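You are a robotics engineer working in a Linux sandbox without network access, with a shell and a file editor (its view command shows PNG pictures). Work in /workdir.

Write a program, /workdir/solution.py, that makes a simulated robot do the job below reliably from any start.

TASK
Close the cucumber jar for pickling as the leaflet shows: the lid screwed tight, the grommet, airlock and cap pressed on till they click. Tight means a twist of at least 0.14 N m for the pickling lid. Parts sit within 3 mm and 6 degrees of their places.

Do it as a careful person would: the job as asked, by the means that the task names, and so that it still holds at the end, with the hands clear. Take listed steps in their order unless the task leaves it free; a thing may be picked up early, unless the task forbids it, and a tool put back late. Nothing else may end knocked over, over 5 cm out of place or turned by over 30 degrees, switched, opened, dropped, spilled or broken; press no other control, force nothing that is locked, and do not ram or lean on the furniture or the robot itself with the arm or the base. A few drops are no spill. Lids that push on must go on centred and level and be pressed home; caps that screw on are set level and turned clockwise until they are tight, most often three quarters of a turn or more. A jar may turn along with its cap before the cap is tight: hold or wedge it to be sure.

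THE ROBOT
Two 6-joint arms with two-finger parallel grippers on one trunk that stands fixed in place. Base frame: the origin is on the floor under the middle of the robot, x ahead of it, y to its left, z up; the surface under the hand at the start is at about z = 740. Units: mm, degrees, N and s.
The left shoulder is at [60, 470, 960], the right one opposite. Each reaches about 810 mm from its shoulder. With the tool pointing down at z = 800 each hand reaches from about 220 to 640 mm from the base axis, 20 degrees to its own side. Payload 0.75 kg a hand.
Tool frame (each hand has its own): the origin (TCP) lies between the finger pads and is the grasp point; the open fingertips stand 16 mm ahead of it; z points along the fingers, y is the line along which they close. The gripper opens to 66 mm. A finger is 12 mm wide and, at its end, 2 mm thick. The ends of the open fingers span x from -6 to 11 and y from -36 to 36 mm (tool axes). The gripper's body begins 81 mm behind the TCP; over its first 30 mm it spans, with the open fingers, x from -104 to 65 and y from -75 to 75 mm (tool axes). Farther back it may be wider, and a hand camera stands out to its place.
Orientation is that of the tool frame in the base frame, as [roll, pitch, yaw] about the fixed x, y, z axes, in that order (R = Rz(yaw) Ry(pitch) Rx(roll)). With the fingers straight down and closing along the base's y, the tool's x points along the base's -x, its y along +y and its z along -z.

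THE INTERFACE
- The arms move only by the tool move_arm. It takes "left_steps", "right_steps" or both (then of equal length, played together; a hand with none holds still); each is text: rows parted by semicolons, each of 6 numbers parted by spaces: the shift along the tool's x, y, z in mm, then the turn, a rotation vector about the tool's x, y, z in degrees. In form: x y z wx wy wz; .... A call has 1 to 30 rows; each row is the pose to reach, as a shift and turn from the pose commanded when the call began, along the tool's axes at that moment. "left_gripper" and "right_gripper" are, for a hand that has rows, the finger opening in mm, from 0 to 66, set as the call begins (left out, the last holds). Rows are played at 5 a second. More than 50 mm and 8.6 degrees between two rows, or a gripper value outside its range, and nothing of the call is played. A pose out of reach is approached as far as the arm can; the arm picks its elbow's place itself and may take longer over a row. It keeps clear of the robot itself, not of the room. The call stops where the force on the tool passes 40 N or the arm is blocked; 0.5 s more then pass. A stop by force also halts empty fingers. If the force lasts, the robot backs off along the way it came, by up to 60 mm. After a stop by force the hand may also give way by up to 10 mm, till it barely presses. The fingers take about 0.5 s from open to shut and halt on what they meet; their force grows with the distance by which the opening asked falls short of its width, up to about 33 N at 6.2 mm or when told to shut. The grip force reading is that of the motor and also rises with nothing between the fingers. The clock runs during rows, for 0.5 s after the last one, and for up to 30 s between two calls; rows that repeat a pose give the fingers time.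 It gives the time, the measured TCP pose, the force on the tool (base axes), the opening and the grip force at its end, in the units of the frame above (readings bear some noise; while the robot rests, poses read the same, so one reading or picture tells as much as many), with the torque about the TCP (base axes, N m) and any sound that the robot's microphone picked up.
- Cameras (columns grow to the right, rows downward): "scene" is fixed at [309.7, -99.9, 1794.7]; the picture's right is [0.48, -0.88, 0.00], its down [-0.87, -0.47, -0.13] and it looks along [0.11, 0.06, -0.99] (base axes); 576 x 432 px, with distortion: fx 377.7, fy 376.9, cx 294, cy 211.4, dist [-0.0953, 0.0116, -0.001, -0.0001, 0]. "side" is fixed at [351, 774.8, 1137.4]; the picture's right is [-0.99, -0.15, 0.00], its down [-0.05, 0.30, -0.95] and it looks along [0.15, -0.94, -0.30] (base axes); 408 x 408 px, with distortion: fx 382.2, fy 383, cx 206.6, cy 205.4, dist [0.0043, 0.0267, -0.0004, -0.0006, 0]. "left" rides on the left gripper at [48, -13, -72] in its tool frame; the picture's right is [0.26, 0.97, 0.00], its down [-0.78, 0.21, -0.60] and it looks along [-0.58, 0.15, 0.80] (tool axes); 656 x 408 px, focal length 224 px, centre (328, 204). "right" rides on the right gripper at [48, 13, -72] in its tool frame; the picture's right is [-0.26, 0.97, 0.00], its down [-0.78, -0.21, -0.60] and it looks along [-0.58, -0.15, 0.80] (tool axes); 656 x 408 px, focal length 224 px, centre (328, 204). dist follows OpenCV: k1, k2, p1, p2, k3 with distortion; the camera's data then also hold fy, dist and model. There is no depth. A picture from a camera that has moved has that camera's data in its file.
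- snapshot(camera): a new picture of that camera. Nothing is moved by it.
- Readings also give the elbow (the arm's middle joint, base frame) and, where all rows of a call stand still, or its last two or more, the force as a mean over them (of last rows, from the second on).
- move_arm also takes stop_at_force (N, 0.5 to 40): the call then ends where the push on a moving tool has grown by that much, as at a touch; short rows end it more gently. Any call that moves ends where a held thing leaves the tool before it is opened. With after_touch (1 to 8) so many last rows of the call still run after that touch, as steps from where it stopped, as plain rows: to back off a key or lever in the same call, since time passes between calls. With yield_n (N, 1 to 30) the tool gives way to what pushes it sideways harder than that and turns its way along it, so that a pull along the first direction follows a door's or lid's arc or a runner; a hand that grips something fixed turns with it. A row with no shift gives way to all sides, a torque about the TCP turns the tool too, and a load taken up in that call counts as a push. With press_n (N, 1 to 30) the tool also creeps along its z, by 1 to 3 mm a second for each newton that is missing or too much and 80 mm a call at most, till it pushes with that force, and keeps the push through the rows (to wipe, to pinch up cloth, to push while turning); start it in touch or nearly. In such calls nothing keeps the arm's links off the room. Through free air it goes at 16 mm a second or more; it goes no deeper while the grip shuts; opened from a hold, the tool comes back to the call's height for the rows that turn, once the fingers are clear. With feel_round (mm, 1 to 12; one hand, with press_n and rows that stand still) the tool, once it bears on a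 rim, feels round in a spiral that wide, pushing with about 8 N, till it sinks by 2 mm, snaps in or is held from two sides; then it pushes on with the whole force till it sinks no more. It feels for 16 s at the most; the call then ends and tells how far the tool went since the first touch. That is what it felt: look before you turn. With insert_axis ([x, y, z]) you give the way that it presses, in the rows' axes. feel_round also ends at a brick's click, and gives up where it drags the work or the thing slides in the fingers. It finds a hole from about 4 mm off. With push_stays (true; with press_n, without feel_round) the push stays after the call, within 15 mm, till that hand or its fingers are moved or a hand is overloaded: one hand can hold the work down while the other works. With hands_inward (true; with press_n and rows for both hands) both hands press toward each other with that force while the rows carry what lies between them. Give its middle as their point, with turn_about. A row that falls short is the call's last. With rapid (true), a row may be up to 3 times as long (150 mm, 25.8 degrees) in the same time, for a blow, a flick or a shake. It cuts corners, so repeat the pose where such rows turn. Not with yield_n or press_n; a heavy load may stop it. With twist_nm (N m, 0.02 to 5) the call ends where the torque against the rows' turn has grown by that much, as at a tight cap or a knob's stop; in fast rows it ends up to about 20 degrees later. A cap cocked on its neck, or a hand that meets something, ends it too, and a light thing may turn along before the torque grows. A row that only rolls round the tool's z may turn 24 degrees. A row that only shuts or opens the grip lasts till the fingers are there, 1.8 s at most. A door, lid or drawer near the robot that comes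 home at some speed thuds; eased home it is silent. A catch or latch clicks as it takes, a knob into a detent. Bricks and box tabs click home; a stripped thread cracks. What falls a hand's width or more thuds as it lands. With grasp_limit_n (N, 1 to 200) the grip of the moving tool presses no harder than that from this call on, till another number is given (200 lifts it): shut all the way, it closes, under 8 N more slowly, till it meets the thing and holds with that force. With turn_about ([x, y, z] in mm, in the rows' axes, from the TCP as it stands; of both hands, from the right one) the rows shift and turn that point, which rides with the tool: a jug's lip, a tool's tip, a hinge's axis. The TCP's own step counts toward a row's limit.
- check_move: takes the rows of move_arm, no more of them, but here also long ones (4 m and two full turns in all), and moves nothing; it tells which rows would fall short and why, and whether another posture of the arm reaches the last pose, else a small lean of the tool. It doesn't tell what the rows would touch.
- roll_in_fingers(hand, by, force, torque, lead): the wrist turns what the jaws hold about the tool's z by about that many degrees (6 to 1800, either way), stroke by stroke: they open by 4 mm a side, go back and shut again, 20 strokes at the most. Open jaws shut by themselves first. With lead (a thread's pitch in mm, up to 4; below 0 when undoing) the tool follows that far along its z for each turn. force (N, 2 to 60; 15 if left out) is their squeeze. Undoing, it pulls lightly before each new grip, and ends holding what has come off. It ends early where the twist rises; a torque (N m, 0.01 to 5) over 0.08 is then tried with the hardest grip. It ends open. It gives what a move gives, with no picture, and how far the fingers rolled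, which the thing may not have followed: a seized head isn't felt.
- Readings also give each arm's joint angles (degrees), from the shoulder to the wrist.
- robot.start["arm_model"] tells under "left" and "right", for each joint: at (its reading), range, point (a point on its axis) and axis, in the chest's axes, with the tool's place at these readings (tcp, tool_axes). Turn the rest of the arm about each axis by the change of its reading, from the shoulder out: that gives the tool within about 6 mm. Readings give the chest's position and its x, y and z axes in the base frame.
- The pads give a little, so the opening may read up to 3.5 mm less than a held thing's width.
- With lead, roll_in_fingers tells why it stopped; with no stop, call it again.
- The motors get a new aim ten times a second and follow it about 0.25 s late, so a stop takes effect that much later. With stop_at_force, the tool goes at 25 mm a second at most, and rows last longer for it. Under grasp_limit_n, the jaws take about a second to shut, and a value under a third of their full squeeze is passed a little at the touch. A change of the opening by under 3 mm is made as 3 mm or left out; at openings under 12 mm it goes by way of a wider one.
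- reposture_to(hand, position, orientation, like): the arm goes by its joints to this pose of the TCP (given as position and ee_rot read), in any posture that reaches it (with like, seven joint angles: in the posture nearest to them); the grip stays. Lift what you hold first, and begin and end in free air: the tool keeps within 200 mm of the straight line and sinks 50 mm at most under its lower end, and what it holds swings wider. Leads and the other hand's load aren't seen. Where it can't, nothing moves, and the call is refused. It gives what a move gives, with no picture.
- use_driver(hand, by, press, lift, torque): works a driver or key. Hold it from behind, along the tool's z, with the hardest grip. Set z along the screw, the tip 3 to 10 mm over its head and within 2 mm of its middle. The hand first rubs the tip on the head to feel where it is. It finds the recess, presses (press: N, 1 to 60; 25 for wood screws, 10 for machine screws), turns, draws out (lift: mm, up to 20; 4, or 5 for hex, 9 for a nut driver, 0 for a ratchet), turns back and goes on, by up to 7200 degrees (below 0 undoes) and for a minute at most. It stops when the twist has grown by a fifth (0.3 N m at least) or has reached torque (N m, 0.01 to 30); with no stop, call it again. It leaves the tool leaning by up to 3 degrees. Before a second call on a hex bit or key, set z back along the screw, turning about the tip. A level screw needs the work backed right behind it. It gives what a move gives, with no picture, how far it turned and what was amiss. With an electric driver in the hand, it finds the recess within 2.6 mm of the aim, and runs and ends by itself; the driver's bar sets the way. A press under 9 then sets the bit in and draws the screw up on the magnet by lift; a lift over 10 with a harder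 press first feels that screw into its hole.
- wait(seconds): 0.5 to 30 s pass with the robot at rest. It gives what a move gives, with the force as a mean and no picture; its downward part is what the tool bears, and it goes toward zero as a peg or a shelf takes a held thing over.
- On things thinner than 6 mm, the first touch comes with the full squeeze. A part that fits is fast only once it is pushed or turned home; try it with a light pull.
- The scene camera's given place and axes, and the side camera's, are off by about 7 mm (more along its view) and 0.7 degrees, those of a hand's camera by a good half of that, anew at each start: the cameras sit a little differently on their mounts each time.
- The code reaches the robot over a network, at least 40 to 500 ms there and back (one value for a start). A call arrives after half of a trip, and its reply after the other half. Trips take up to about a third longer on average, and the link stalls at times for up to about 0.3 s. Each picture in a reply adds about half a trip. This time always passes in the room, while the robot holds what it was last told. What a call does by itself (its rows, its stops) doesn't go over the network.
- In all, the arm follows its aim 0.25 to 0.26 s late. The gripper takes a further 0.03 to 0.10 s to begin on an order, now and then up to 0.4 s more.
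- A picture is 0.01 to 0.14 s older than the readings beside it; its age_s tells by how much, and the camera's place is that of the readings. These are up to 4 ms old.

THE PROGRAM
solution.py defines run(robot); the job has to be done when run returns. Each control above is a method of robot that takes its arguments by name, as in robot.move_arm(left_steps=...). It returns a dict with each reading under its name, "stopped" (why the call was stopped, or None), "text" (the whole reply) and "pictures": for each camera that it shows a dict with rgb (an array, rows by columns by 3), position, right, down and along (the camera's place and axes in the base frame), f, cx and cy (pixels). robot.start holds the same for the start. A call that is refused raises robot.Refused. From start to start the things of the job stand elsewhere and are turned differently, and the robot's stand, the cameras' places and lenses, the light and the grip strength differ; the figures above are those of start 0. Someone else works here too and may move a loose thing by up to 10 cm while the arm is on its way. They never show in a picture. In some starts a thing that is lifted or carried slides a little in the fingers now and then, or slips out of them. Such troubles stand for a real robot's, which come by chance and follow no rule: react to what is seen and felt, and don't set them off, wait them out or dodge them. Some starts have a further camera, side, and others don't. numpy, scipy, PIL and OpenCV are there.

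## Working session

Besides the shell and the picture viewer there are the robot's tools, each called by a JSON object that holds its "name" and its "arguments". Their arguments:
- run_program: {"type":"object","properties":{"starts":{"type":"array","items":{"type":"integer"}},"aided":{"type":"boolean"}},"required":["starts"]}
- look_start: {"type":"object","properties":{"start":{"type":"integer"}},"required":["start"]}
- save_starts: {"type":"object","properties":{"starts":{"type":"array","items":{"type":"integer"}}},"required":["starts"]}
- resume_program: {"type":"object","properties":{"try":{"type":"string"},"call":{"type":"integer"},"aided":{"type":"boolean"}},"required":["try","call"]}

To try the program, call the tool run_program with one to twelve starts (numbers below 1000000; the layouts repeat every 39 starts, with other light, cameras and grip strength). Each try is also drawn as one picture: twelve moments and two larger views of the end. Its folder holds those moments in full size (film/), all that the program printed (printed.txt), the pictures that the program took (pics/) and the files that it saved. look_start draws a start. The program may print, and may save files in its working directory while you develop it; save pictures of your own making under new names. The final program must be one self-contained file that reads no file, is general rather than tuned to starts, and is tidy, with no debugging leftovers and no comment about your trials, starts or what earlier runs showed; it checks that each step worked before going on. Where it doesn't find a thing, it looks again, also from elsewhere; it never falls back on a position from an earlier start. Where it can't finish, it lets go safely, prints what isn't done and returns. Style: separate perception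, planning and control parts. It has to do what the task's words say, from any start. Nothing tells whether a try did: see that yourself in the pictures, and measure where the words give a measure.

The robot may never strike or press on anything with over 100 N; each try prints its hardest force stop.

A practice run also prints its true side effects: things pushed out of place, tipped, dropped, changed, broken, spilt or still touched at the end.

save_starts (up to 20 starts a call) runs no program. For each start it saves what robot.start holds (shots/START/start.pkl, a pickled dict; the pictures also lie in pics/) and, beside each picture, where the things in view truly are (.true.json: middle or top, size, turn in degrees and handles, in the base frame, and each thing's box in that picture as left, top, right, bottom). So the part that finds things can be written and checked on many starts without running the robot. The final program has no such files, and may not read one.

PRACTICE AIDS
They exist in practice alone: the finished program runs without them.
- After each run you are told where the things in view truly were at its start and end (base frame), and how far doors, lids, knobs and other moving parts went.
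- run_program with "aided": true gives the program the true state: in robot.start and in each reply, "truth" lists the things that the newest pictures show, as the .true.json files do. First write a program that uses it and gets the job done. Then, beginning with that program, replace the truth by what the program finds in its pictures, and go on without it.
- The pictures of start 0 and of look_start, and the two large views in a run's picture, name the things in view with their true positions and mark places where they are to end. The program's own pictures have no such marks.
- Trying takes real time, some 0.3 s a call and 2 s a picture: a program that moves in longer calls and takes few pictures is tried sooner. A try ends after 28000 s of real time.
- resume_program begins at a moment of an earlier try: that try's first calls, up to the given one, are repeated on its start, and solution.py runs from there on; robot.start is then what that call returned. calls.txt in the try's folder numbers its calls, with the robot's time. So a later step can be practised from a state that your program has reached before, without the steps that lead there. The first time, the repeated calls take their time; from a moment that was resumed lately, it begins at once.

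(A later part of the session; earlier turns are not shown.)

View /workdir/runs/054_start211/film.png

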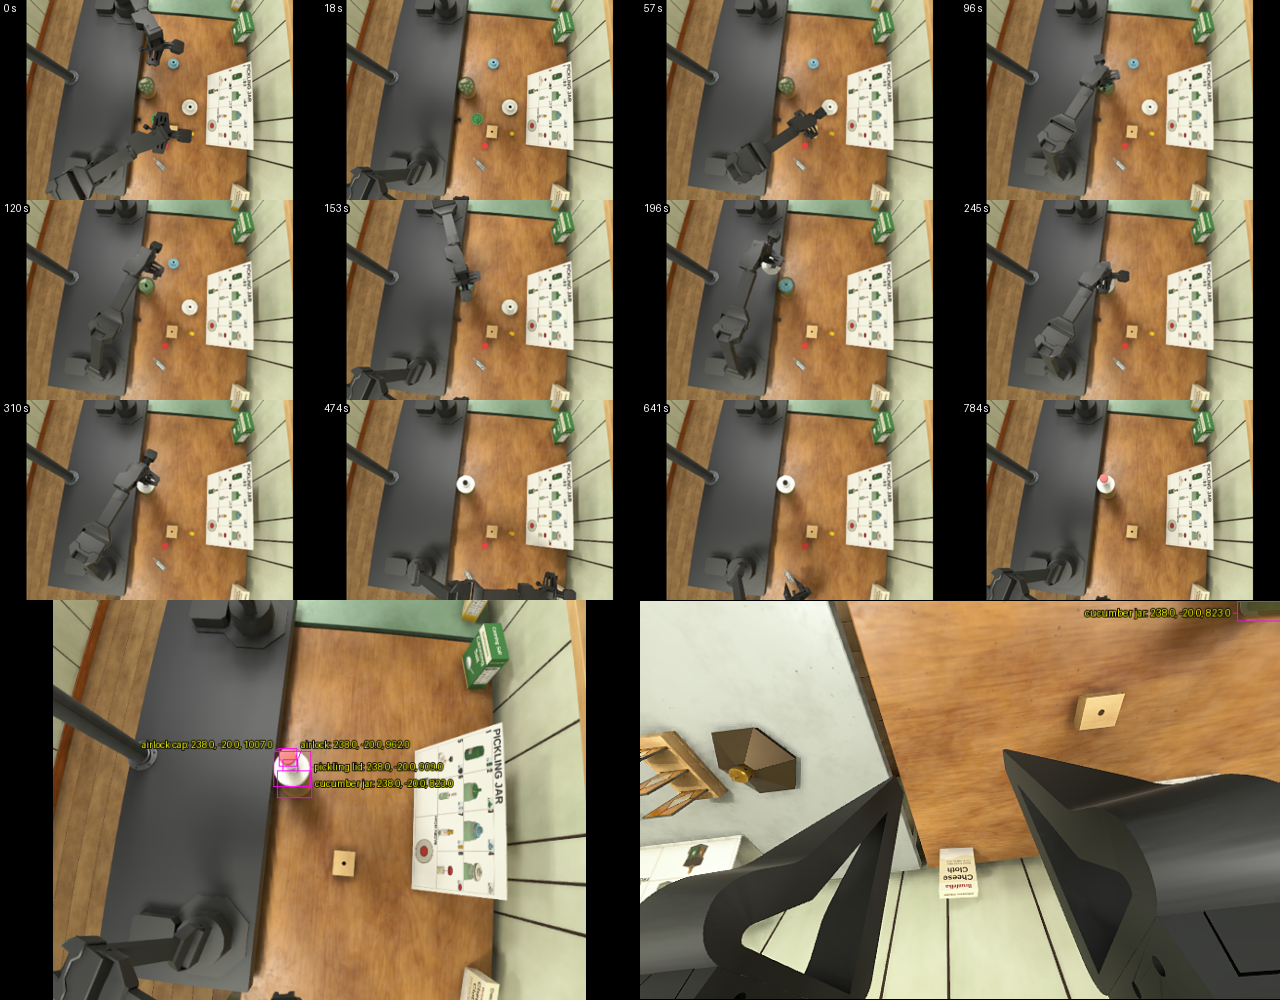

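```bash
cd /workdir && cat dev/src/15_parts.py dev/src/50_job.py
```

```text
TABLE_Z = 740.0


@dataclass(frozen=True)
class Shape:
    """A round part: its section as (radius, height) corners, and the range of its colour.

    The colour is given against the table's wood, as lowest and highest values of
    log(red / green), log(blue / green) and log(green). Rings are further circles that show
    as edges; of a clear part only they and the flanks do. Haze is how broad its contour looks.
    Leans are the angles from upright at which it can rest on the table, the usual one first.
    """
    name: str
    profile: tuple
    colour: tuple
    rings: tuple = ()
    clear: bool = False
    haze: float = 0.0
    leans: tuple = (0,)

    @property
    def radius(self):
        return max(r for r, _ in self.profile)

    @property
    def height(self):
        return max(z for _, z in self.profile)


WOOD_COLOUR = ((-0.15, -0.2, -1.0), (0.15, 0.24, 0.5))
WHITE_COLOUR = ((-0.42, 0.26, 0.25), (-0.2, 0.55, 1.2))
JAR = Shape("jar", ((0, 0), (47, 0), (47, 125), (41.5, 148), (41.5, 165), (38, 165),
                    (38, 121), (0, 121)),
            ((-0.55, -0.25, -0.9), (-0.22, 0.24, 0.25)),
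            rings=((38, 165), (41.5, 165), (43.5, 126.5)), clear=True)
PRESS = Shape("press", ((0, 0), (36, 0), (36, 3), (6.7, 3), (6.7, 36), (5, 38.5), (0, 38.5)),
              ((-1.4, -0.45, -1.0), (-0.58, 0.22, 0.7)), leans=(0, 131))
WEIGHT = Shape("weight", ((7.3, 0), (34, 0), (34, 13.3), (14.7, 13.3), (14.7, 33.7), (7.3, 33.7)),
               ((-0.9, 0.35, -0.8), (-0.45, 0.7, 0.9)), leans=(0, 133))
LID = Shape("lid", ((8.1, 0), (46.4, 0), (46.4, 17.2), (20.5, 17.2), (20.5, 35.5), (8.1, 35.5)),
            ((-0.42, 0.26, 0.1), (-0.2, 0.55, 1.2)), leans=(0, 180))
GROMMET = Shape("grommet", ((5.2, 0), (7.6, 0), (7.6, 8.2), (12.8, 8.2), (12.8, 16.5), (6.5, 16.5),
                            (5.2, 15.1)),
                ((-0.45, 0.2, -2.6), (-0.05, 0.65, -0.6)), leans=(0, 57, 90, 180))
AIRLOCK = Shape("airlock", ((0, 0), (3.2, 0), (4.2, 2), (4.2, 17.5), (16.5, 30.5), (16.5, 92.3),
                            (14.5, 92.3), (14.5, 31.5), (0, 31.5)),
                ((-0.42, 0.22, -0.4), (-0.15, 0.52, 0.42)),
                rings=((16.8, 59.6), (16.8, 60.9)), haze=1.0, leans=(90, 180))
FLOAT = Shape("float", ((0, 0), (11.5, 0), (11.5, 39.4), (9.5, 41.6), (0, 41.6)),
              ((-0.4, -1.8, -0.7), (0.1, -0.32, 1.0)), leans=(0, 90, 180))
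CAP = Shape("cap", ((0, 10), (17.7, 10), (17.7, 0), (20, 0), (20, 10.5), (18.8, 12), (0, 12)),
            ((0.22, 0.1, -1.3), (1.3, 0.6, 0.6)), leans=(0, 90, 180))
BLOCK = Shape("block", ((0, 0), (45, 0), (45, 28), (0, 28)),     # a cylinder round its corners
              ((-0.27, -0.03, 0.3), (-0.08, 0.2, 0.9)))
PARTS = (PRESS, WEIGHT, LID, GROMMET, AIRLOCK, FLOAT, CAP)


@dataclass(frozen=True)
class Thing:
    """A part in a pose: the middle of its underside and the direction of its axis."""
    shape: Shape
    foot: np.ndarray
    axis: np.ndarray = field(default_factory=UP.copy)

    def at(self, height):
        return self.foot + height * self.axis

    @property
    def middle(self):
        return self.at(self.shape.height / 2)

    @property
    def lying(self):
        return abs(self.axis[2]) < 0.95

    @property
    def frame(self):
        """Axes round its own one that change little when it is turned a little on the table."""
        if self.lying:
            return about(2, bearing(self.axis)) @ about(1, angle_between(self.axis, UP))
        return frame_along(self.axis)

    def moved(self, shift):
        return replace(self, foot=self.foot + shift)

    def carried(self, place, axes):
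        """This thing, given in a frame with that place and those axes, in the outer frame."""
        return Thing(self.shape, place + axes @ self.foot, axes @ self.axis)

    def seen_from(self, place, axes):
        return self.carried(-place @ axes, axes.T)

    def points(self, radius, height, angle):
        local = np.stack(np.broadcast_arrays(radius * np.cos(angle), radius * np.sin(angle),
                                             height), axis=-1)
        return self.foot + local @ frame_along(self.axis).T

    def hull(self, count=12):
        """Points round each corner of the section."""
        radius, height = np.array(self.shape.profile, float).T[:, :, None]
        return self.points(radius, height, np.linspace(0, 2 * np.pi, count, endpoint=False))


def resting(shape, xy=(0.0, 0.0), axis=UP):
    """The part on the table, its middle over xy."""
    thing = Thing(shape, -axis * shape.height / 2, axis)
    return thing.moved(np.r_[xy[0], xy[1], TABLE_Z - thing.hull(72)[..., 2].min()])


def table_poses(shape, leans, xy=(0.0, 0.0), count=24):
    """The part on the table at each of these leans, in so many headings."""
    return [resting(shape, xy, about(2, heading) @ about(1, lean)[:, 2]) for lean in leans
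            for heading in np.arange(count if lean % 180 else 1) * 360 / count]
# =============================================================================================
# The job
# =============================================================================================

@dataclass(frozen=True)
class Seat:
    """Heights of a part's underside over the table: as it enters, lies loose and is fastened."""
    entry: float
    rest: float
    home: float
    clicks: int = 0            # how many fits have snapped in once this part is in place
    cocked: float = 5.0        # the greatest lean at which it can still be fastened
    drop: float = 0.0          # how far it falls after it is let go

    @property
    def gate(self):
        return self.entry - self.rest - self.drop

    @property
    def rise(self):
        return self.gate + 22

    def holds(self, thing, fastened):
        """Whether a part's height and lean are right, before or after it is fastened."""
        lean = angle_between(thing.axis, UP)
        highest = self.home + 5 if fastened else self.rest + 4 + lean / 10
        return (self.home - 4 < thing.foot[2] - TABLE_Z < highest
                and lean < (5 if fastened else self.cocked))


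SEATS = {PRESS: Seat(165, 122, 122), WEIGHT: Seat(165, 125.5, 125.5), LID: Seat(165, 159, 151.5),
         GROMMET: Seat(186.5, 180.5, 179, 1, 38), AIRLOCK: Seat(196, 177, 176, 2),
         FLOAT: Seat(268, 210, 210, 2, 10, 38), CAP: Seat(268, 261, 260, 3)}
# Shifts of the aim for each try at an opening that a part has missed.
AIMS = np.array([[0, 0, 0], [0, 0, 0], [1.5, 0, 0], [-1.5, 0, 0], [0, 1.5, 0], [0, -1.5, 0]])
PUSHES = (9, 12, 15, 18, 21, 24, 27, 30, 33, 36, 40)
THREAD_PITCH = 6.0
TIGHT = 0.14
SNUG = 0.16                    # a twist as read, beyond what a lid that runs free shows
TWIST_MARGINS = (1, 0.3), (2, 0.15), (3, 0.1)      # readings in a row, and their least excess
ATTEMPTS = 8


def tight(twists):
    """Whether the last twists read leave TIGHT or more when the joints' friction is taken off."""
    return any(min(twists[-count:]) > TIGHT + spare for count, spare in TWIST_MARGINS)


class Job(Skills):
    """The leaflet's steps, each one checked and, if need be, done again."""

    def goal(self, shape):
        """The pose in which a part is to be let go."""
        things = self.world.things
        centre = things[LID if LID in self.world.stack else JAR].foot
        if shape is WEIGHT:
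            stray = (things[PRESS].foot - centre) * LEVEL
            centre = centre + unit(stray) * max(level_length(stray) - 1, 0)
        return Thing(shape, centre * LEVEL + (TABLE_Z + SEATS[shape].rest + SEATS[shape].drop) * UP)

    def on_table(self, shape):
        return shape in self.world.things and self.world.things[shape].foot[2] < TABLE_Z + 100

    def fetch(self, shape):
        """Gets a part into a hand that can put it in its place, by way of the table if need be."""
        rise = SEATS[shape].rise
        if self.hold and self.planner.headed(self.hold, self.goal(shape), rise).cost > 30:
            self.put_aside()
        for _ in range(5):
            if self.hold:
                return
            if shape not in self.world.things:
                self.find(shape)
            goal = self.goal(shape)
            stance, rest = self.planner.first_leg(self.world.things[shape], goal, rise)
            self.pick(stance)
            if rest is not goal:
                self.set_down(rest)
        raise Trouble(f"the {shape.name} does not get to the jar")

    def aimed(self, shape):
        """The stance for the part in hand at its goal."""
        stance = self.planner.headed(self.hold, self.goal(shape), SEATS[shape].rise)
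        if not np.isfinite(stance.cost):
            raise Trouble(f"the {shape.name} is held in a way that does not reach the jar")
        return stance

    def approach(self, shape):
        """Carries the part in hand to a little over its opening, looking at the jar on the way."""
        rise, stance = SEATS[shape].rise, self.aimed(shape)
        over = self.planner.joints(stance, self.goal(shape), rise)
        view = self.look(self.world.things[self.world.anchor], stance.side, over)
        self.watch_load(view)
        if not self.track(view):
            self.find_jar()
        stance = self.aimed(shape)
        self.go(stance.side, self.planner.joints(stance, self.goal(shape), rise))
        return stance

    def lower(self, stance, goal):
        """Lowers the part in hand toward its goal; tells whether it got there."""
        shape, foot = goal.shape, stance.held.foot
        lowest = {GROMMET: 2.0, FLOAT: 1.5}.get(shape, -5.0)
        bears = self.feel_down(stance, goal, foot, lowest, SEATS[shape].gate)
        if bears:
            self.body.relax(stance.side)
        if shape is GROMMET:
            return True        # once it is let go, it finds the hole by itself
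        self.watch_load(self.view(stance.side))
        height = self.offset(replace(stance, held=self.load), goal, self.load.foot)[2]
        if shape is FLOAT:
            return height < SEATS[shape].gate - 7
        if height < -3.5 and not bears:
            raise Trouble(f"nothing bears the {shape.name} where the jar was")
        return height < 3.5

    def insert(self, shape):
        """Puts the part in hand in its place and lets it go."""
        seat, stance = SEATS[shape], self.approach(shape)
        for aim in AIMS:
            self.slide(stance, self.goal(shape), seat.gate + 6)
            view = self.view(stance.side)
            self.watch_load(view, closely=shape in (GROMMET, AIRLOCK))
            seen = [self.track(view, 1.5, each) for each in (AIRLOCK, LID)
                    if each in self.world.stack]
            if False in seen and not any(seen):
                raise Trouble(f"the jar does not show under the {shape.name}")
            stance, goal = replace(stance, held=self.load), self.goal(shape).moved(aim)
            if self.lower(stance, goal):
                break
        else:
            raise Trouble(f"the {shape.name} does not go in")
        if shape is AIRLOCK:
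            self.shove(shape, stance.held.foot, [push for push in PUSHES if push <= 30])
        self.leave(stance, goal)

    def leave(self, stance, goal):
        """Lets go of a part at its goal; one that has play there is centred first."""
        seat, foot = SEATS[goal.shape], stance.held.foot
        if goal.shape in (PRESS, WEIGHT, FLOAT):
            self.centre(stance, goal, foot, self.offset(stance, goal, foot)[2] + 1)
        thing = goal.moved(self.offset(stance, goal, foot) * LEVEL)
        self.world.stack.append(goal.shape)
        self.let_go(stance, thing, seat.rise + 10)
        self.world.put(thing.moved(-seat.drop * UP))

    def stray(self, shape):
        """Looks at a part in the jar from above; tells how far it is off the jar's middle."""
        world = self.world
        view = self.look(world.things[JAR], opening=WIDE_OPEN, slants=STEEP)
        for each in (shape, JAR):
            fit = world.fit(view, world.things[each], spread_of(2, 0.7))
            if fit and fit.good:
                world.put(fit.thing)
            elif each is shape:
                raise Trouble(f"the {shape.name} does not show in the jar")
        return level_length(world.things[shape].foot - world.things[JAR].foot)

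    def reach_for(self, shape):
        """Brings the open fingers to a part that is in its place; gives their stance."""
        thing, rise = self.world.things[shape], SEATS[shape].rise
        stances = [stance.charged(3 * (stance.side != self.working))
                   for stance in self.planner.stances(thing, rise)]
        stance = stances[np.argmin(costs_of(stances))]
        if not np.isfinite(stance.cost):
            raise Trouble(f"neither hand gets to the {shape.name}")
        over = self.planner.joints(stance, thing, rise)
        if stance.side != self.working:
            self.track(self.look(self.world.things[self.world.anchor], stance.side, over))
        thing = self.world.things[shape]
        self.go(stance.side, self.planner.joints(stance, thing, rise), stance.grip.opening)
        self.slide(stance, thing, 7)
        return stance

    def centre_in_jar(self, shape):
        """Takes the press or the weight again and shifts it until it is in the jar's middle."""
        for allowed in (1.4, 1.8, 2.2):
            if self.stray(shape) < allowed:
                return
            stance, thing = self.reach_for(shape), self.world.things[shape]
            self.grasp(stance, thing)
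            self.world.stack.remove(shape)
            goal = Thing(shape, self.world.things[JAR].foot * LEVEL + thing.foot[2] * UP)
            self.leave(self.hold, goal)
        if self.stray(shape) > 3:
            raise Trouble(f"the {shape.name} stays off the jar's middle")

    def swing(self, stance, lid, creep, angles, push, **options):
        """Turns the lid clockwise through these angles while pushing on it.

        The hand creeps by so much for each degree. Tells the angle reached and if it stopped.
        """
        tcp, axes = replace(stance, heading=stance.heading - angles).tool(lid)
        path = self.rig.joints(stance.side, tcp + np.outer(angles, creep), axes)
        stopped = self.body.bear(stance.side, path, push, stance.pinch, **options)
        return rotvec_of(stance.tool(lid)[1] @ self.tool()[1].T)[2], stopped

    def stroke(self, stance, span, creep, twists):
        """Grips the lid and turns it: briskly while it runs free, then in short, firm steps.

        Tells the angle, and adds the twist after each of these steps to twists.
        """
        lid, angle, snug = self.world.things[LID], 0.0, twists[-1] > SNUG
        self.slide(stance, lid, 5)
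        self.close_on(stance, lid)
        if not snug:
            arc = max(span - 12, 25)
            angles = np.linspace(0, arc, int(arc / 7.5) + 2)[1:]
            angle, stopped = self.swing(stance, lid, creep, angles, 6, twist_nm=TIGHT)
            snug = stopped or self.arm.torque[2] > SNUG
        for _ in range(4):
            if snug and angle < span - 6 and not tight(twists):
                angle, _ = self.swing(stance, lid, creep, angle + np.linspace(3, 11, 4), 14)
                twists.append(self.arm.torque[2])
                snug = twists[-1] > SNUG
        self.body.relax(stance.side)
        self.body.grip(stance.side, stance.grip.opening)
        return angle

    def screw(self):
        """Screws the lid tight, stroke by stroke; the push on it keeps the jar from turning.

        Where the strokes drag the jar along, the next ones lean the other way.
        """
        world, twists, origin = self.world, [0.0], None
        stance, span = self.planner.stroke(world.things[LID], self.working)
        side, descent = stance.side, -THREAD_PITCH / 360 * UP
        self.go(side, self.planner.joints(stance, world.things[LID], 22), stance.grip.opening)
        for _ in range(int(900 / span) + 3):
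            if not any(self.track(self.view(side)) for _ in range(2)):
                raise Trouble("the lid is not where it was")
            origin = origin or world.things[LID]
            drift = (world.things[LID].foot - origin.foot) * LEVEL
            creep = descent - unit(drift) * np.clip(level_length(drift) - 1, 0, 4) / span
            angle = self.stroke(stance, span, creep, twists)
            lid = world.things[LID].moved(angle * descent)
            world.put(lid)
            turned = replace(stance, heading=stance.heading - angle)
            if tight(twists):
                self.slide(turned, lid, 25)
                if lid.foot[2] > TABLE_Z + SEATS[LID].home + 3.5:
                    raise Trouble("the lid jams before it is down")
                print(f"lid: tight, with a twist of {twists[-1]:.2f} N m read at the wrist")
                return
            headings = np.linspace(turned.heading, stance.heading, int(span / 10) + 1)
            back = self.planner.joints(replace(stance, heading=headings), lid, 20)
            self.body.travel({side: [self.planner.joints(turned, lid, 8), *back]})
        raise Trouble("the lid does not get tight")

    def clicked(self, shape):
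        """Whether all fits up to this part were heard to snap in, and none to pop out since."""
        return self.body.clicks >= SEATS[shape].clicks

    def shove(self, shape, point, pushes):
        """Pushes straight down, harder each time, until the part is heard to snap in."""
        q = self.arm.q
        for push in pushes:
            if self.clicked(shape) or self.body.bear(self.working, [q] * 3, push, point):
                break
        self.body.relax(self.working)

    def press_home(self, shape):
        """Presses on a part with the fingertips until it clicks."""
        stance = self.planner.pressing(self.world.things[shape], self.working)
        over = self.planner.joints(stance, self.world.things[shape], 25)
        if stance.side != self.working:
            self.track(self.look(self.world.things[LID], stance.side, over))
        thing = self.world.things[shape]
        self.go(stance.side, self.planner.joints(stance, thing, 25), stance.grip.opening)
        self.slide(stance, thing, 11)
        if not self.feel_down(stance, thing, stance.pinch, -7.0, 1.0):
            raise Trouble(f"the fingertips do not meet the {shape.name}")
        self.shove(shape, stance.pinch, PUSHES)
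        self.slide(stance, thing, 35)
        if not self.clicked(shape):
            raise Trouble(f"the {shape.name} did not click")

    def inspect(self, shape, fastened):
        """Looks whether a part sits on the jar's axis, at about its height and upright enough."""
        world, seat = self.world, SEATS[shape]
        view = self.look(world.things[shape], opening=50, slants=STEEP if shape is FLOAT else HIGH)
        if shape is not LID:
            self.track(view, 2)
        guess = Thing(shape, world.things[LID].foot * LEVEL + world.things[shape].foot[2] * UP)
        play = {LID: 3.0, FLOAT: 2.0}.get(shape, 0.7)
        fit = world.fit(view, guess, spread_of(play, 2, 0 if shape is FLOAT else 2))
        if shape is GROMMET and not (fastened or fit and fit.support > 0.8):
            fit = world.fit(view, guess.moved(2 * UP), spread_of(2, 2, 14))
        if shape is FLOAT and not (fit and fit.good):
            fit = world.fit(view.through_mouth(world.things[AIRLOCK]), guess, spread_of(play, 2))
        if not (fit and fit.good):
            raise Trouble(f"the {shape.name} does not show in its place")
        if not seat.holds(fit.thing, fastened):
            raise Trouble(f"the {shape.name} sits askew")
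        if shape is LID:
            world.move_stack(Thing(LID, fit.thing.foot))
        else:
            world.put(guess)

    def fasten(self, shape):
        """Does what the leaflet asks once a part is in its place, and checks the outcome."""
        if shape in (PRESS, WEIGHT):
            self.centre_in_jar(shape)
            return
        self.inspect(shape, fastened=False)
        if shape is LID:
            self.screw()
        elif not self.clicked(shape):
            self.press_home(AIRLOCK if shape is FLOAT else shape)
        else:
            return
        self.inspect(shape, fastened=True)

    def find_on_jar(self, shape):
        """Looks for a part in and on the jar, from above and aslant; tells whether it is there."""
        world, seat = self.world, SEATS[shape]
        guesses = [Thing(shape, self.goal(shape).foot * LEVEL + (TABLE_Z + height) * UP)
                   for height in sorted({seat.home, seat.rest, seat.entry})]
        world.put(guesses[-1])
        views = [self.look_down(guesses[0]), self.look(guesses[0], slants=ASLANT)]
        world.remove(shape)
        self.track(views[0])
        spreads = [spread_of(1.5, 2, 1.5), spread_of(6, 2, 7), spread_of(2, 2, seat.cocked / 2.5)]
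        thing = agreed_pose(views, product(guesses, spreads))
        if thing:
            world.put(thing)
            if seat.holds(thing, fastened=False):
                world.stack.append(shape)
        return bool(thing)

    def recover(self, shape):
        """Backs off after trouble and finds out where the jar and the part are now.

        A part in hand is set down to be taken anew, unless a moved jar accounts for the trouble.
        """
        self.back_off()
        with suppress(Trouble):
            self.feel()
        stood = self.world.things[JAR].foot
        if not self.on_table(shape):
            self.find_jar()
        if self.hold and level_length(self.world.things[JAR].foot - stood) < 5:
            with suppress(Trouble):
                self.put_aside()
        if self.hold:
            return
        if shape in self.world.stack:
            self.world.stack.remove(shape)
        if self.on_table(shape) or not self.find_on_jar(shape):
            self.find(shape)

    def place(self, shape):
        """One step of the leaflet, taken up again from how things are after any trouble."""
        self.planner.shunned = []
        for attempt in range(ATTEMPTS):
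            try:
                if attempt:
                    self.recover(shape)
                if shape not in self.world.stack:
                    self.fetch(shape)
                    self.insert(shape)
                self.fasten(shape)
                return
            except Trouble as trouble:
                print(f"{shape.name}: {trouble}")
                if self.working:
                    self.planner.shunned.append((self.working, self.arm.q))
        raise Trouble(f"the {shape.name} is not in place after {ATTEMPTS} attempts")

    def take_stock(self):
        """Finds the jar and the parts, looking again for any that the first look has missed."""
        self.survey()
        with suppress(Trouble):
            self.find_jar()
        if JAR not in self.world.things:
            raise Trouble("there is no jar in sight")
        for shape in PARTS:
            with suppress(Trouble):
                if shape not in self.world.things:
                    self.find(shape)

    def withdraw(self):
        """Sets down whatever is held and takes the hands clear."""
        mishaps = Trouble, self.body.robot.Refused
        with suppress(*mishaps):
            self.back_off()
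        with suppress(*mishaps):
            if self.hold:
                self.put_aside()
        with suppress(*mishaps):
            self.park()
        if self.hold:
            print(f"The {self.hold.held.shape.name} is still held: it could not be set down.")


def run(robot):
    job, undone = Job(robot), list(PARTS)
    try:
        job.take_stock()
        while undone:
            job.place(undone[0])
            print(f"{undone.pop(0).name}: in place")
    except (Trouble, robot.Refused) as trouble:
        print(f"Stopped: {trouble}. Not done: {', '.join(shape.name for shape in undone)}.")
    finally:
        job.withdraw()
```

```bash
cd /workdir && cat dev/src/45_skills.py dev/src/40_control.py
```

```text
# Poses of the left hand for looking round: TCP, heading, tilt and sideways lean.
SURVEY = (((260, 200, 1060), 0, -5, 0), ((430, 190, 1050), 25, -12, -14),
          ((440, 300, 1040), 10, -6, 14), ((380, 400, 1050), 85, 12, 10),
          ((290, 300, 1070), 55, -15, -14))
PARKED = ((300, 540, 1110), 10, 0, 0)
MID_TABLE = np.array([380.0, 0.0, 0.0])


def posture(side, tcp, heading, tilt, lean, lift=0.0):
    s = SIDES[side]
    axes = hand_axes(s * heading, tilt) @ about(0, s * lean)
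    return arm_joints(side, np.array(tcp) * [1.0, -s, 1.0] + lift * UP, axes)


class Skills:
    """Looking, carrying and feeling, with one arm at a time while the other one is parked."""

    def __init__(self, robot):
        self.body, self.world = Body(robot), World()
        self.planner, self.rig = Planner(self.world), self.world.rig
        self.views = {}            # the newest view of each camera
        self.working = None        # the arm that is not parked
        self.hold = None           # the stance in which a part is held

    # ---- Moving

    @property
    def arm(self):
        return self.body.arms[self.working]

    def load_of(self, side):
        """The part in a hand, in its tool frame."""
        return self.hold.held if self.hold and self.hold.side == side else None

    @property
    def load(self):
        return self.load_of(self.working)

    def tool(self):
        return self.rig.tool(self.working, self.arm.q)

    def feel(self):
        """Checks after a move that the load is still held and that the arm has met nothing."""
        if self.hold and self.body.arms[self.hold.side].opening < SHUT:
            side = self.hold.side
            lost = self.hold.held.carried(*self.rig.tool(side, self.body.arms[side].q))
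            self.hold = None
            if not self.world.over_jar(lost):
                self.world.put(table_poses(lost.shape, lost.shape.leans, lost.middle)[0])
            raise Trouble(f"the {lost.shape.name} has slipped out of the fingers")
        if self.body.leaning:
            raise Trouble("the arm has touched something")

    def go(self, side, q, opening=None):
        """Moves an arm on a clear way to these joint angles; an empty hand takes this opening."""
        if side != self.working:
            self.park()
        self.working = side
        opening = None if self.load else opening
        width = max(opening or 0, self.arm.opening)
        path = self.planner.route(side, self.arm.q, q, width, self.load)
        if not path:
            self.back_off()
            path = self.planner.route(side, self.arm.q, q, width, self.load)
        if not path:
            raise Trouble("there is no clear way for the arm")
        self.body.travel({side: path}, opening)
        self.feel()

    def park(self):
        if self.working:
            self.go(self.working, posture(self.working, *PARKED))
        self.working = None

    def slide(self, stance, thing, end):
        """Moves the tool straight up or down to a height over its stance on a thing."""
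        start = self.offset(stance, thing, stance.pinch)[2]
        rises = np.linspace(start, end, int(abs(end - start) / 20) + 2)[1:]
        self.body.travel({stance.side: self.planner.joints(stance, thing, rises)})
        self.feel()

    def back_off(self):
        """Takes the working hand up and away from whatever it is at, empty fingers opened."""
        if not self.working:
            return
        self.body.relax(self.working)
        if not self.load and self.arm.squeeze > 1.5:
            self.body.grip(self.working, min(self.arm.opening + 12, WIDE_OPEN))
        tcp, axes = self.tool()
        for way in (UP, -axes[:, 2]):
            path = self.rig.joints(self.working, tcp + np.outer([20, 40, 60], way), axes)
            if np.isfinite(awkwardness(path)).all() and np.abs(path - self.arm.q).max() < 40:
                self.body.travel({self.working: path})
                return

    def offset(self, stance, thing, point):
        """How far a point of the tool is from where the stance on the thing has it."""
        return -self.body.miss(stance.side, self.planner.joints(stance, thing), point)

    def step(self, stance, thing, point, height, **options):
        """One short move of a point of the tool toward a height over its place."""
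        self.body.nudge(stance.side, self.planner.joints(stance, thing, height), point, **options)
        self.feel()
        return self.offset(stance, thing, point)

    def centre(self, stance, thing, point, height):
        for _ in range(8):
            if level_length(self.offset(stance, thing, point)) < 0.7:
                return
            self.step(stance, thing, point, height)

    def feel_down(self, stance, thing, point, lowest, gate=-np.inf):
        """Lowers a point of the tool toward its place; tells whether it came to bear on something.

        The gate is the height of a narrow opening: there it is centred anew and goes in gently.
        """
        offset, free, patience = self.offset(stance, thing, point), self.arm.force[2], 6
        for _ in range(40):
            height = offset[2]
            if height < lowest:
                break
            gap = height - gate
            if -1 < gap < 6 and level_length(offset) > 1 and patience:
                stride, patience = min(0.4, gap - 2), patience - 1
            else:
                stride = np.clip((min(gap, height) if gap > -4 else height) - 4.5, 3.5, 12)
            offset = self.step(stance, thing, point, max(height - stride, lowest - 1.5))
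            stuck = height - offset[2] < 0.5 * stride
            if self.body.slipping or self.arm.force[2] > max(free, 1) + (2.5 if stuck else 6):
                return True
            if not stuck or stride < 1:
                free = max(free, self.arm.force[2])
        return False

    # ---- Looking

    def view(self, camera):
        self.views[camera] = self.rig.aim(self.body.picture(camera))
        return self.views[camera]

    def survey(self):
        """Looks round with both hands, calibrates the arms and finds what is on the table."""
        world, views = self.world, []
        for lift in (0.0, 50.0):
            for pose in SURVEY + (PARKED,):
                self.body.travel({side: [posture(side, *pose, lift)] for side in SIDES})
                views += map(self.body.picture, ["scene"] if pose is PARKED else SIDES)
            world.hands = [side for side in SIDES if not dazzled(taken_by(side, views))]
            views = [view for view in views if view.camera in world.hands + ["scene"]]
            if world.calibrate(views):
                break
        else:
            raise Trouble("too few parts are in sight to calibrate the cameras")
        self.views = {view.camera: view for view in views}
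        for shape in (JAR,) + PARTS:
            if shape not in world.things:
                if thing := world.search(table_poses(shape, shape.leans[:1]), views):
                    world.put(thing)
        found = find_leaflet(self.views["scene"], world.others()), find_block(views, world.others())
        world.obstacles = list(filter(None, found))

    def sweep(self, poses, views):
        """Yields where a part in one of these poses seems to be, from more and more places."""
        if views and (thing := self.world.search(poses, views)):
            yield thing
        sides = [side for side in self.world.hands if not self.load_of(side)]
        for side, pose in product(sorted(sides, key=lambda side: side != self.working), SURVEY):
            options = np.array([posture(side, *pose, lift) for lift in (0.0, 40.0, 80.0)])
            options = options[np.isfinite(awkwardness(options))]
            options = options[self.planner.clearance(side, options, WIDE_OPEN) > 25]
            if len(options):
                self.go(side, options[0], WIDE_OPEN)
                views = views + [self.view(side)]
                if len(views) > 1 and (thing := self.world.search(poses, views)):
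                    yield thing
        self.park()
        if thing := self.world.search(poses, [self.view("scene")] + views):
            yield thing

    def look(self, thing, side=None, q=None, opening=None, slants=HIGH):
        """A view of a thing from a hand near these joint angles, or near where it is."""
        side, q = side or self.working, self.arm.q if q is None else q
        load = self.load_of(side)
        width = self.body.arms[side].opening if load or not opening else opening
        q = self.planner.outlook(self.views[side], q, thing, width, load, slants)
        self.go(side, q, opening)
        return self.view(side)

    def look_down(self, thing):
        """A view of a thing from straight above, from an empty hand if one gets there."""
        top = max(other.hull()[..., 2].max() for other in [thing, *self.world.others()]
                  if level_length(other.middle - thing.middle) < 60)
        options = []
        for side, inward in product(self.world.hands, (0.0, 0.2, 0.4, 0.7)):
            load = self.load_of(side)
            height = top + 70 + (load.shape.height / 2 if load else 0)
            point = (1 - inward) * thing.middle * LEVEL + inward * MID_TABLE + height * UP
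            cost, q = self.planner.over(side, point, load)
            cost += 3 * (side != self.working) + 15 * bool(load) + 60 * inward
            options.append((cost, side, q))
        cost, side, q = min(options, key=lambda option: option[0])
        if not np.isfinite(cost):
            raise Trouble(f"neither hand gets over the {thing.shape.name}")
        return self.look(thing, side, q, WIDE_OPEN, STEEP)

    def measure(self, shape, view):
        """Finds a part on the table anew in a close view, which also refines the calibration."""
        world, known = self.world, self.world.things[shape]
        fits = world.fit_either_way([view], known, spread_of(4, 1, 0, 4 * known.lying), 0.15)
        if not (fits and (fit := fits[0]).good):
            return False
        if np.linalg.norm(fit.thing.foot - known.foot) > 3:
            world.put(fit.thing)
        world.sight(view, list(world.marks), 1.5)
        world.adjust([view])
        known = world.things[shape] if shape in world.marks else fit.thing
        fit = world.fit(view, known, spread_of(2, 0.5, 0, 2 * known.lying))
        if fit and fit.good:
            world.things[shape] = fit.thing
        return True

    def track(self, view, doubt=3.0, shape=None):
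        """Finds the jar anew in a view, by its anchor or this part.

        Tells whether that was seen, or gives None where too much of it is hidden to tell.
        """
        known = self.world.things[shape or self.world.anchor]
        fit = self.world.fit(view, known, spread_of(doubt, 0.7), self.load)
        if not (fit and fit.good):
            return False if fit and fit.visible > 0.4 else None
        hazy = known.shape is JAR and self.load
        if not hazy or level_length(fit.thing.foot - known.foot) > 4:
            self.world.move_stack(fit.thing)
        return True

    def find_jar(self):
        """Looks at the jar from above, after searching the table for it if it has been moved."""
        world = self.world
        if JAR in world.things and self.track(self.look_down(world.things[world.anchor]), 4):
            return
        shape = LID if LID in world.stack else JAR
        height = world.things[LID].foot[2] if shape is LID else TABLE_Z
        for thing in self.sweep([Thing(shape, height * UP)], []):
            world.move_stack(thing)
            if self.track(self.look_down(world.things[world.anchor]), 5):
                return
        raise Trouble("the jar is nowhere to be seen")

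    def find(self, shape):
        """Finds a part on the table however it lies, looking first where it last was."""
        world = self.world
        views = [self.look_down(world.things[shape])] if shape in world.things else []
        for thing in self.sweep(table_poses(shape, shape.leans), views):
            world.put(thing)
            close = [self.look_down(thing), self.look(thing, slants=OBLIQUE)]
            if thing := world.identify(thing, close):
                world.put(thing)
                return
        world.remove(shape)
        raise Trouble(f"the {shape.name} is nowhere to be seen")

    def watch_load(self, view, closely=False):
        """Looks at the part in hand and takes note if it has slid between the fingers.

        Only a close watch heeds small shifts, and a part that the grip has put out of shape.
        """
        tcp, axes = self.tool()
        expected = self.load.carried(tcp, axes)
        squashed = max(2 * self.hold.grip.radius - self.arm.opening - 1, 0)
        if expected.shape is GROMMET and not closely:
            return

        def fitted(doubt):
            pinch = tcp + axes @ self.hold.pinch
            return fit_outline(view, expected, spread_in_grip(expected, pinch, axes[:, 1], doubt))

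        still = fitted(0.4)
        moved = still if still.support > 0.88 else max(fitted(2.0), fitted(6.0), key=Fit.merit)
        slid = (np.linalg.norm(moved.thing.foot - expected.foot) > 2 + squashed
                or angle_between(moved.thing.axis, expected.axis) > 3 + squashed)
        if slid and moved.good and moved.support > max(0.72, still.support + 0.1):
            self.hold = replace(self.hold, held=moved.thing.seen_from(tcp, axes))
        elif closely and still.support > 0.7:
            self.hold = replace(self.hold, held=still.thing.seen_from(tcp, axes))
        elif still.support < 0.45 and still.visible > 0.3 and expected.shape is not GROMMET:
            raise Trouble(f"the {expected.shape.name} is no longer in the fingers as it was taken")

    # ---- Handling

    def close_on(self, stance, thing):
        grip = stance.grip
        for _ in range(5):
            offset = self.step(stance, thing, stance.pinch, 0.0, height_weight=1.5)
            if np.linalg.norm(offset) < 1.5 or self.arm.force[2] > 10:
                break
        if np.linalg.norm(offset) > 5:
            raise Trouble(f"the fingers do not get round the {thing.shape.name}")
        self.body.grip(stance.side, 0, 4 if grip.force > 8 else 9, grasp_limit_n=grip.force)
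        give = 11 if thing.shape is GROMMET else 7
        if not -give < self.arm.opening - 2 * grip.radius < 2.5:
            raise Trouble(f"the fingers did not close on the {thing.shape.name}")

    def grasp(self, stance, thing):
        """Shuts the fingers on a part, which then counts as held and centred between them."""
        self.close_on(stance, thing)
        held, height = thing.seen_from(*self.tool()), stance.grip.height
        axis = unit(held.axis * [1, 0, 1])
        held = Thing(thing.shape, held.at(height) * [1, 0, 1] - height * axis, axis)
        self.hold = replace(stance, held=held)
        self.world.remove(thing.shape)

    def pick(self, stance):
        """Takes a part from where it lies and lifts it."""
        shape, side, world = stance.held.shape, stance.side, self.world
        known = world.things[shape]
        hover = self.planner.joints(stance, known, HOVER)
        view = self.look(known, side, hover, stance.grip.opening)
        seen, thing = self.measure(shape, view), world.things[shape]
        if (not seen or level_length(thing.middle - known.middle) > 20
                or angle_between(thing.axis, known.axis) > 20):
            raise Trouble(f"the {shape.name} is not where it was")
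        hover = self.planner.joints(stance, thing, HOVER)
        if not np.abs(hover - self.arm.q).max() < 2:
            self.go(side, hover)
        self.slide(stance, thing, 7)
        fit = world.fit(self.view(side), thing, spread_of(1.5, 0.7, 0, 1.5 * thing.lying))
        if not (fit and fit.good):
            raise Trouble(f"the {shape.name} is not between the fingers")
        self.grasp(stance, fit.thing)
        self.slide(stance, fit.thing, HOVER)
        self.watch_load(self.view(side))

    def let_go(self, stance, thing, rise):
        """Opens the fingers from a part that rests in this pose, and takes the hand up."""
        self.hold = None
        self.body.grip(stance.side, stance.grip.opening)
        if self.arm.opening < stance.grip.opening - 4:
            self.body.grip(stance.side, stance.grip.opening, 4)
        if self.arm.opening < stance.grip.opening - 4:     # wedged in an opening
            self.body.grip(stance.side, max(self.arm.opening - 4, 0))
        self.world.put(thing)
        self.slide(stance, thing, rise)

    def set_down(self, rest, doubt=0.0):
        """Leaves the part in hand on the table; doubt is how much lower it may hang than known."""
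        rise = max(HOVER, doubt + 25)
        stance = self.planner.headed(self.hold, rest, rise)
        if not np.isfinite(stance.cost):
            raise Trouble(f"the {rest.shape.name} cannot be set down there")
        self.go(stance.side, self.planner.joints(stance, rest, rise))
        self.slide(stance, rest, doubt + 6)
        self.feel_down(stance, rest, stance.pinch, -5.0)
        self.body.relax(stance.side)
        self.let_go(stance, rest.moved(self.offset(stance, rest, stance.pinch) * LEVEL), rise)

    def put_aside(self):
        """Sets the part in hand down wherever that is easiest, however it hangs in the fingers."""
        shape = self.hold.held.shape
        doubt = 0.8 * shape.height
        rests = self.planner.rests(shape, lying=True)
        if not rests:
            raise Trouble(f"there is no room to set the {shape.name} down")
        costs = [self.planner.headed(self.hold, rest, doubt + 25).cost + 50 * rest.lying
                 for rest in rests]
        self.set_down(rests[np.argmin(costs)], doubt)
# =============================================================================================
# Control: moving the soft arms
# =============================================================================================

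JOINT_STIFFNESS = np.array([1.4, 4.4, 4.1, 1.5, 2.0, 1.0])         # N m per degree
JOINT_FRICTION = np.array([0.22, 0.68, 0.38, 0.06, 0.06, 0.22])    # in degrees of command
ROW_SHIFT, ROW_TURN, MOST_ROWS = 45.0, 8.0, 30
SETTLING_TIME = 0.3            # pictures lag, and an arm still sways when its move ends


def gravity_lead(q):
    """How far the command has to lead the joints to bear the arm's weight."""
    upper, fore = np.sin(np.radians([q[1] + 11.0, q[1] + q[2]]))
    return np.array([0.0, -1.15 * upper - 0.45 * fore, -0.35 * fore, 0.0, -0.25, 0.0])


def push_lead(side, q, push, point):
    """How far the command has to lead for a point of the tool to push straight down."""
    return -push * np.degrees(arm_jacobian(side, q, point)[2]) / 1000 / JOINT_STIFFNESS


def row_lengths(side, path):
    """How many rows of the greatest length it takes from each point of a joint path to the next."""
    _, _, tcp, axes = arm_chain(side, path)
    shift = np.linalg.norm(np.diff(tcp, axis=0), axis=1)
    swing = np.linalg.norm(rotvec_of(axes[1:] @ np.swapaxes(axes[:-1], 1, 2)), axis=1)
    return np.maximum(shift / ROW_SHIFT, swing / ROW_TURN) + 1e-9


def interpolated(path, marks, at):
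    """The joint angles at some marks, of a path whose points have the given marks."""
    return np.column_stack([np.interp(at, marks, joint) for joint in np.transpose(path)])


def in_reach(path):
    if not np.isfinite(path).all():
        raise Trouble("a pose is out of reach")


class Arm:
    """One arm's readings, and the joint angles that it is thought to be commanded to."""

    def __init__(self, side, reply):
        self.side = side
        self.read(reply)
        self.mounts = []           # where each picture put the camera in the tool frame
        self.bias = np.zeros(6)    # the lead that is needed beyond gravity_lead
        self.restart()

    def restart(self):
        """At the start and after a stop, the arm is commanded to stay where it is."""
        self.command = self.holding(self.q)
        self.drag = np.zeros(6)    # how far each joint's friction is taken up, from -1 to 1

    def read(self, reply):
        axes = Rotation.from_euler("xyz", reply[self.side + "_ee_rot"], degrees=True).as_matrix()
        self.q = arm_joints(self.side, np.array(reply[self.side + "_position"], float), axes)
        self.opening = reply[self.side + "_grip_width"]
        self.squeeze = reply[self.side + "_grip_force"]
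        self.force = np.array(reply.get(self.side + "_mean force", reply[self.side + "_ft_force"]))
        self.torque = np.array(reply[self.side + "_torque"], float)

    def read_view(self, view):
        """A picture brings no readings, but its camera's given pose tells the joint angles."""
        axes = view.given_axes @ hand_camera(self.side)[1].T
        self.mounts.append((view.given_place - arm_chain(self.side, self.q)[2]) @ axes)
        tcp = view.given_place - axes @ np.median(self.mounts, axis=0)
        self.q = arm_joints(self.side, tcp, axes)
        view.q, view.opening = self.q, self.opening

    def holding(self, q):
        """The command under which the joints rest at q without any strain."""
        return q + gravity_lead(q) + self.bias

    def learn_bias(self):
        self.bias += 0.5 * (self.command - JOINT_FRICTION * self.drag - self.holding(self.q))

    def steps(self, commands):
        """The rows that take the command through these joint angles; they then count as sent."""
        _, _, tcp, axes = arm_chain(self.side, np.vstack([self.command, commands]))
        rows = np.hstack([(tcp[1:] - tcp[0]) @ axes[0], rotvec_of(axes[0].T @ axes[1:])])
        for change in np.diff(np.vstack([self.command, commands]), axis=0):
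            self.drag = np.clip(self.drag + change / JOINT_FRICTION, -1, 1)
        self.command = np.array(commands[-1])
        return "; ".join(" ".join(f"{value:.3f}" for value in row) for row in rows)

    def commands_along(self, path, push=0.0, point=(0.0, 0.0, 0.0)):
        """Commands for a joint path, led by what weight, friction and a push will hold back."""
        commands = []
        for before, q in zip([self.q, *path], path):
            lead = push_lead(self.side, q, push, point)
            way = np.tanh((q - before + np.clip(lead, -0.3, 0.3)) / 0.2)
            commands.append(self.holding(q) + lead + JOINT_FRICTION * way)
        return commands


class Body:
    """The robot's two arms, its cameras and its microphone."""

    def __init__(self, robot):
        self.robot = robot
        self.arms = {side: Arm(side, robot.start) for side in SIDES}
        self.clicks = 0            # how many fits were heard to snap in and not to pop out again
        self.leaning = False       # whether an arm leant on something during the last move
        self.slipping = False      # whether that move ended as a held thing left its place

    def listen(self, reply):
        heard = str(reply.get("heard"))
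        self.clicks += heard.count("snap") + heard.count("click") - heard.count("pop")
        return reply

    def send(self, commands, opening=None, **options):
        """Plays joint commands, given for each arm that moves; tells why they stopped, if so."""
        paths = {side: in_reach([self.arms[side].command, *commands[side]]) for side in commands}
        lengths = np.max([row_lengths(side, path) for side, path in paths.items()], axis=0)
        marks = np.concatenate([row + np.linspace(0, 1, int(length / 1.04) + 2)[1:]
                                for row, length in enumerate(lengths)])
        self.leaning = False
        for batch in np.array_split(marks, (len(marks) - 1) // MOST_ROWS + 1):
            for side, path in paths.items():
                rows = interpolated(path, np.arange(len(path)), batch)
                options[side + "_steps"] = self.arms[side].steps(rows)
                if opening is not None:
                    options[side + "_gripper"] = float(opening)
            reply = self.listen(self.robot.move_arm(**options))
            self.leaning |= "leant on" in reply["text"]
            self.slipping = "left the tool" in str(reply["stopped"])
            for arm in self.arms.values():
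                arm.read(reply)
            if reply["stopped"]:
                for side in paths:
                    self.arms[side].restart()
                return reply["stopped"]
        return None

    def travel(self, paths, opening=None):
        """Moves one arm or both through free air along joint paths, easing into the end."""
        fine, marks = {}, {}
        for side, path in paths.items():
            corners = [self.arms[side].command, *self.arms[side].commands_along(in_reach(path))]
            fine[side] = np.vstack([np.linspace(a, b, 40) for a, b in zip(corners, corners[1:])])
            marks[side] = np.r_[0.0, np.cumsum(row_lengths(side, fine[side]))]
        length = max(0.3, *(each[-1] for each in marks.values()))
        rows = int(np.ceil(length + 0.6))
        shares = np.r_[np.linspace(0, 1 - min(0.25 / length, 0.4), rows + 1)[1:], 1.0]
        stopped = self.send({side: interpolated(fine[side], marks[side], shares * marks[side][-1])
                             for side in paths}, opening)
        if stopped:
            raise Trouble(f"the arm did not get there: {stopped}")
        for side in paths:
            self.arms[side].learn_bias()

    def bear(self, side, path, push, point, **options):
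        """Follows a fine joint path while a point of the tool pushes straight down."""
        arm = self.arms[side]
        commands = arm.commands_along(in_reach(path), push, point)
        return self.send({side: [(arm.command + commands[0]) / 2, *commands]}, **options)

    def relax(self, side):
        """Takes all strain off the joints where they stand."""
        arm = self.arms[side]
        self.send({side: np.linspace(arm.command, arm.holding(arm.q), 4)[1:]})

    def grip(self, side, opening, rows=2, **options):
        self.send({side: [self.arms[side].command] * rows}, opening, **options)

    def miss(self, side, goal, point):
        """How far a point of the tool is from where it would be at the goal's joint angles."""
        _, _, tcp, axes = arm_chain(side, in_reach([goal, self.arms[side].q]))
        return np.subtract(*(tcp + axes @ point))

    def nudge(self, side, goal, point, height_weight=0.7):
        """Moves a point of the tool a short way to its goal, sparing joints that would reverse."""
        arm = self.arms[side]
        slope = arm_jacobian(side, arm.q, point)
        weights = np.array([2.0, 2.0, height_weight, 1.2, 1.2, 0.3])
        wanted = np.r_[self.miss(side, goal, point), slope[3:] @ (goal - arm.q)] * weights
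        slope = slope * weights[:, None]
        options = []
        for used in product((0, 1), repeat=3):
            part = slope * np.r_[used, 1, 1, 1]
            change = np.linalg.solve(part.T @ part + 0.3 * np.eye(6), part.T @ wanted)
            slack = np.tanh(np.abs(change) / 0.03) * JOINT_FRICTION * (np.sign(change) - arm.drag)
            doubt = part * (0.25 * np.abs(slack) + 0.06)
            options.append((np.sum((wanted - part @ change)**2) + np.sum(doubt**2), change + slack))
        change = min(options, key=lambda option: option[0])[1]
        rows = int(np.linalg.norm(wanted[:3] / weights[:3]) / 8) + 1
        shares = np.r_[1:rows + 1, rows] / rows
        stopped = self.send({side: arm.command + np.outer(shares, change)})
        if stopped and not self.slipping:
            raise Trouble(f"the hand has met something: {stopped}")

    def picture(self, camera):
        time.sleep(SETTLING_TIME)
        view = View(camera, self.listen(self.robot.snapshot(camera=camera))["pictures"][camera])
        if camera in SIDES:
            self.arms[camera].read_view(view)
        return view
```

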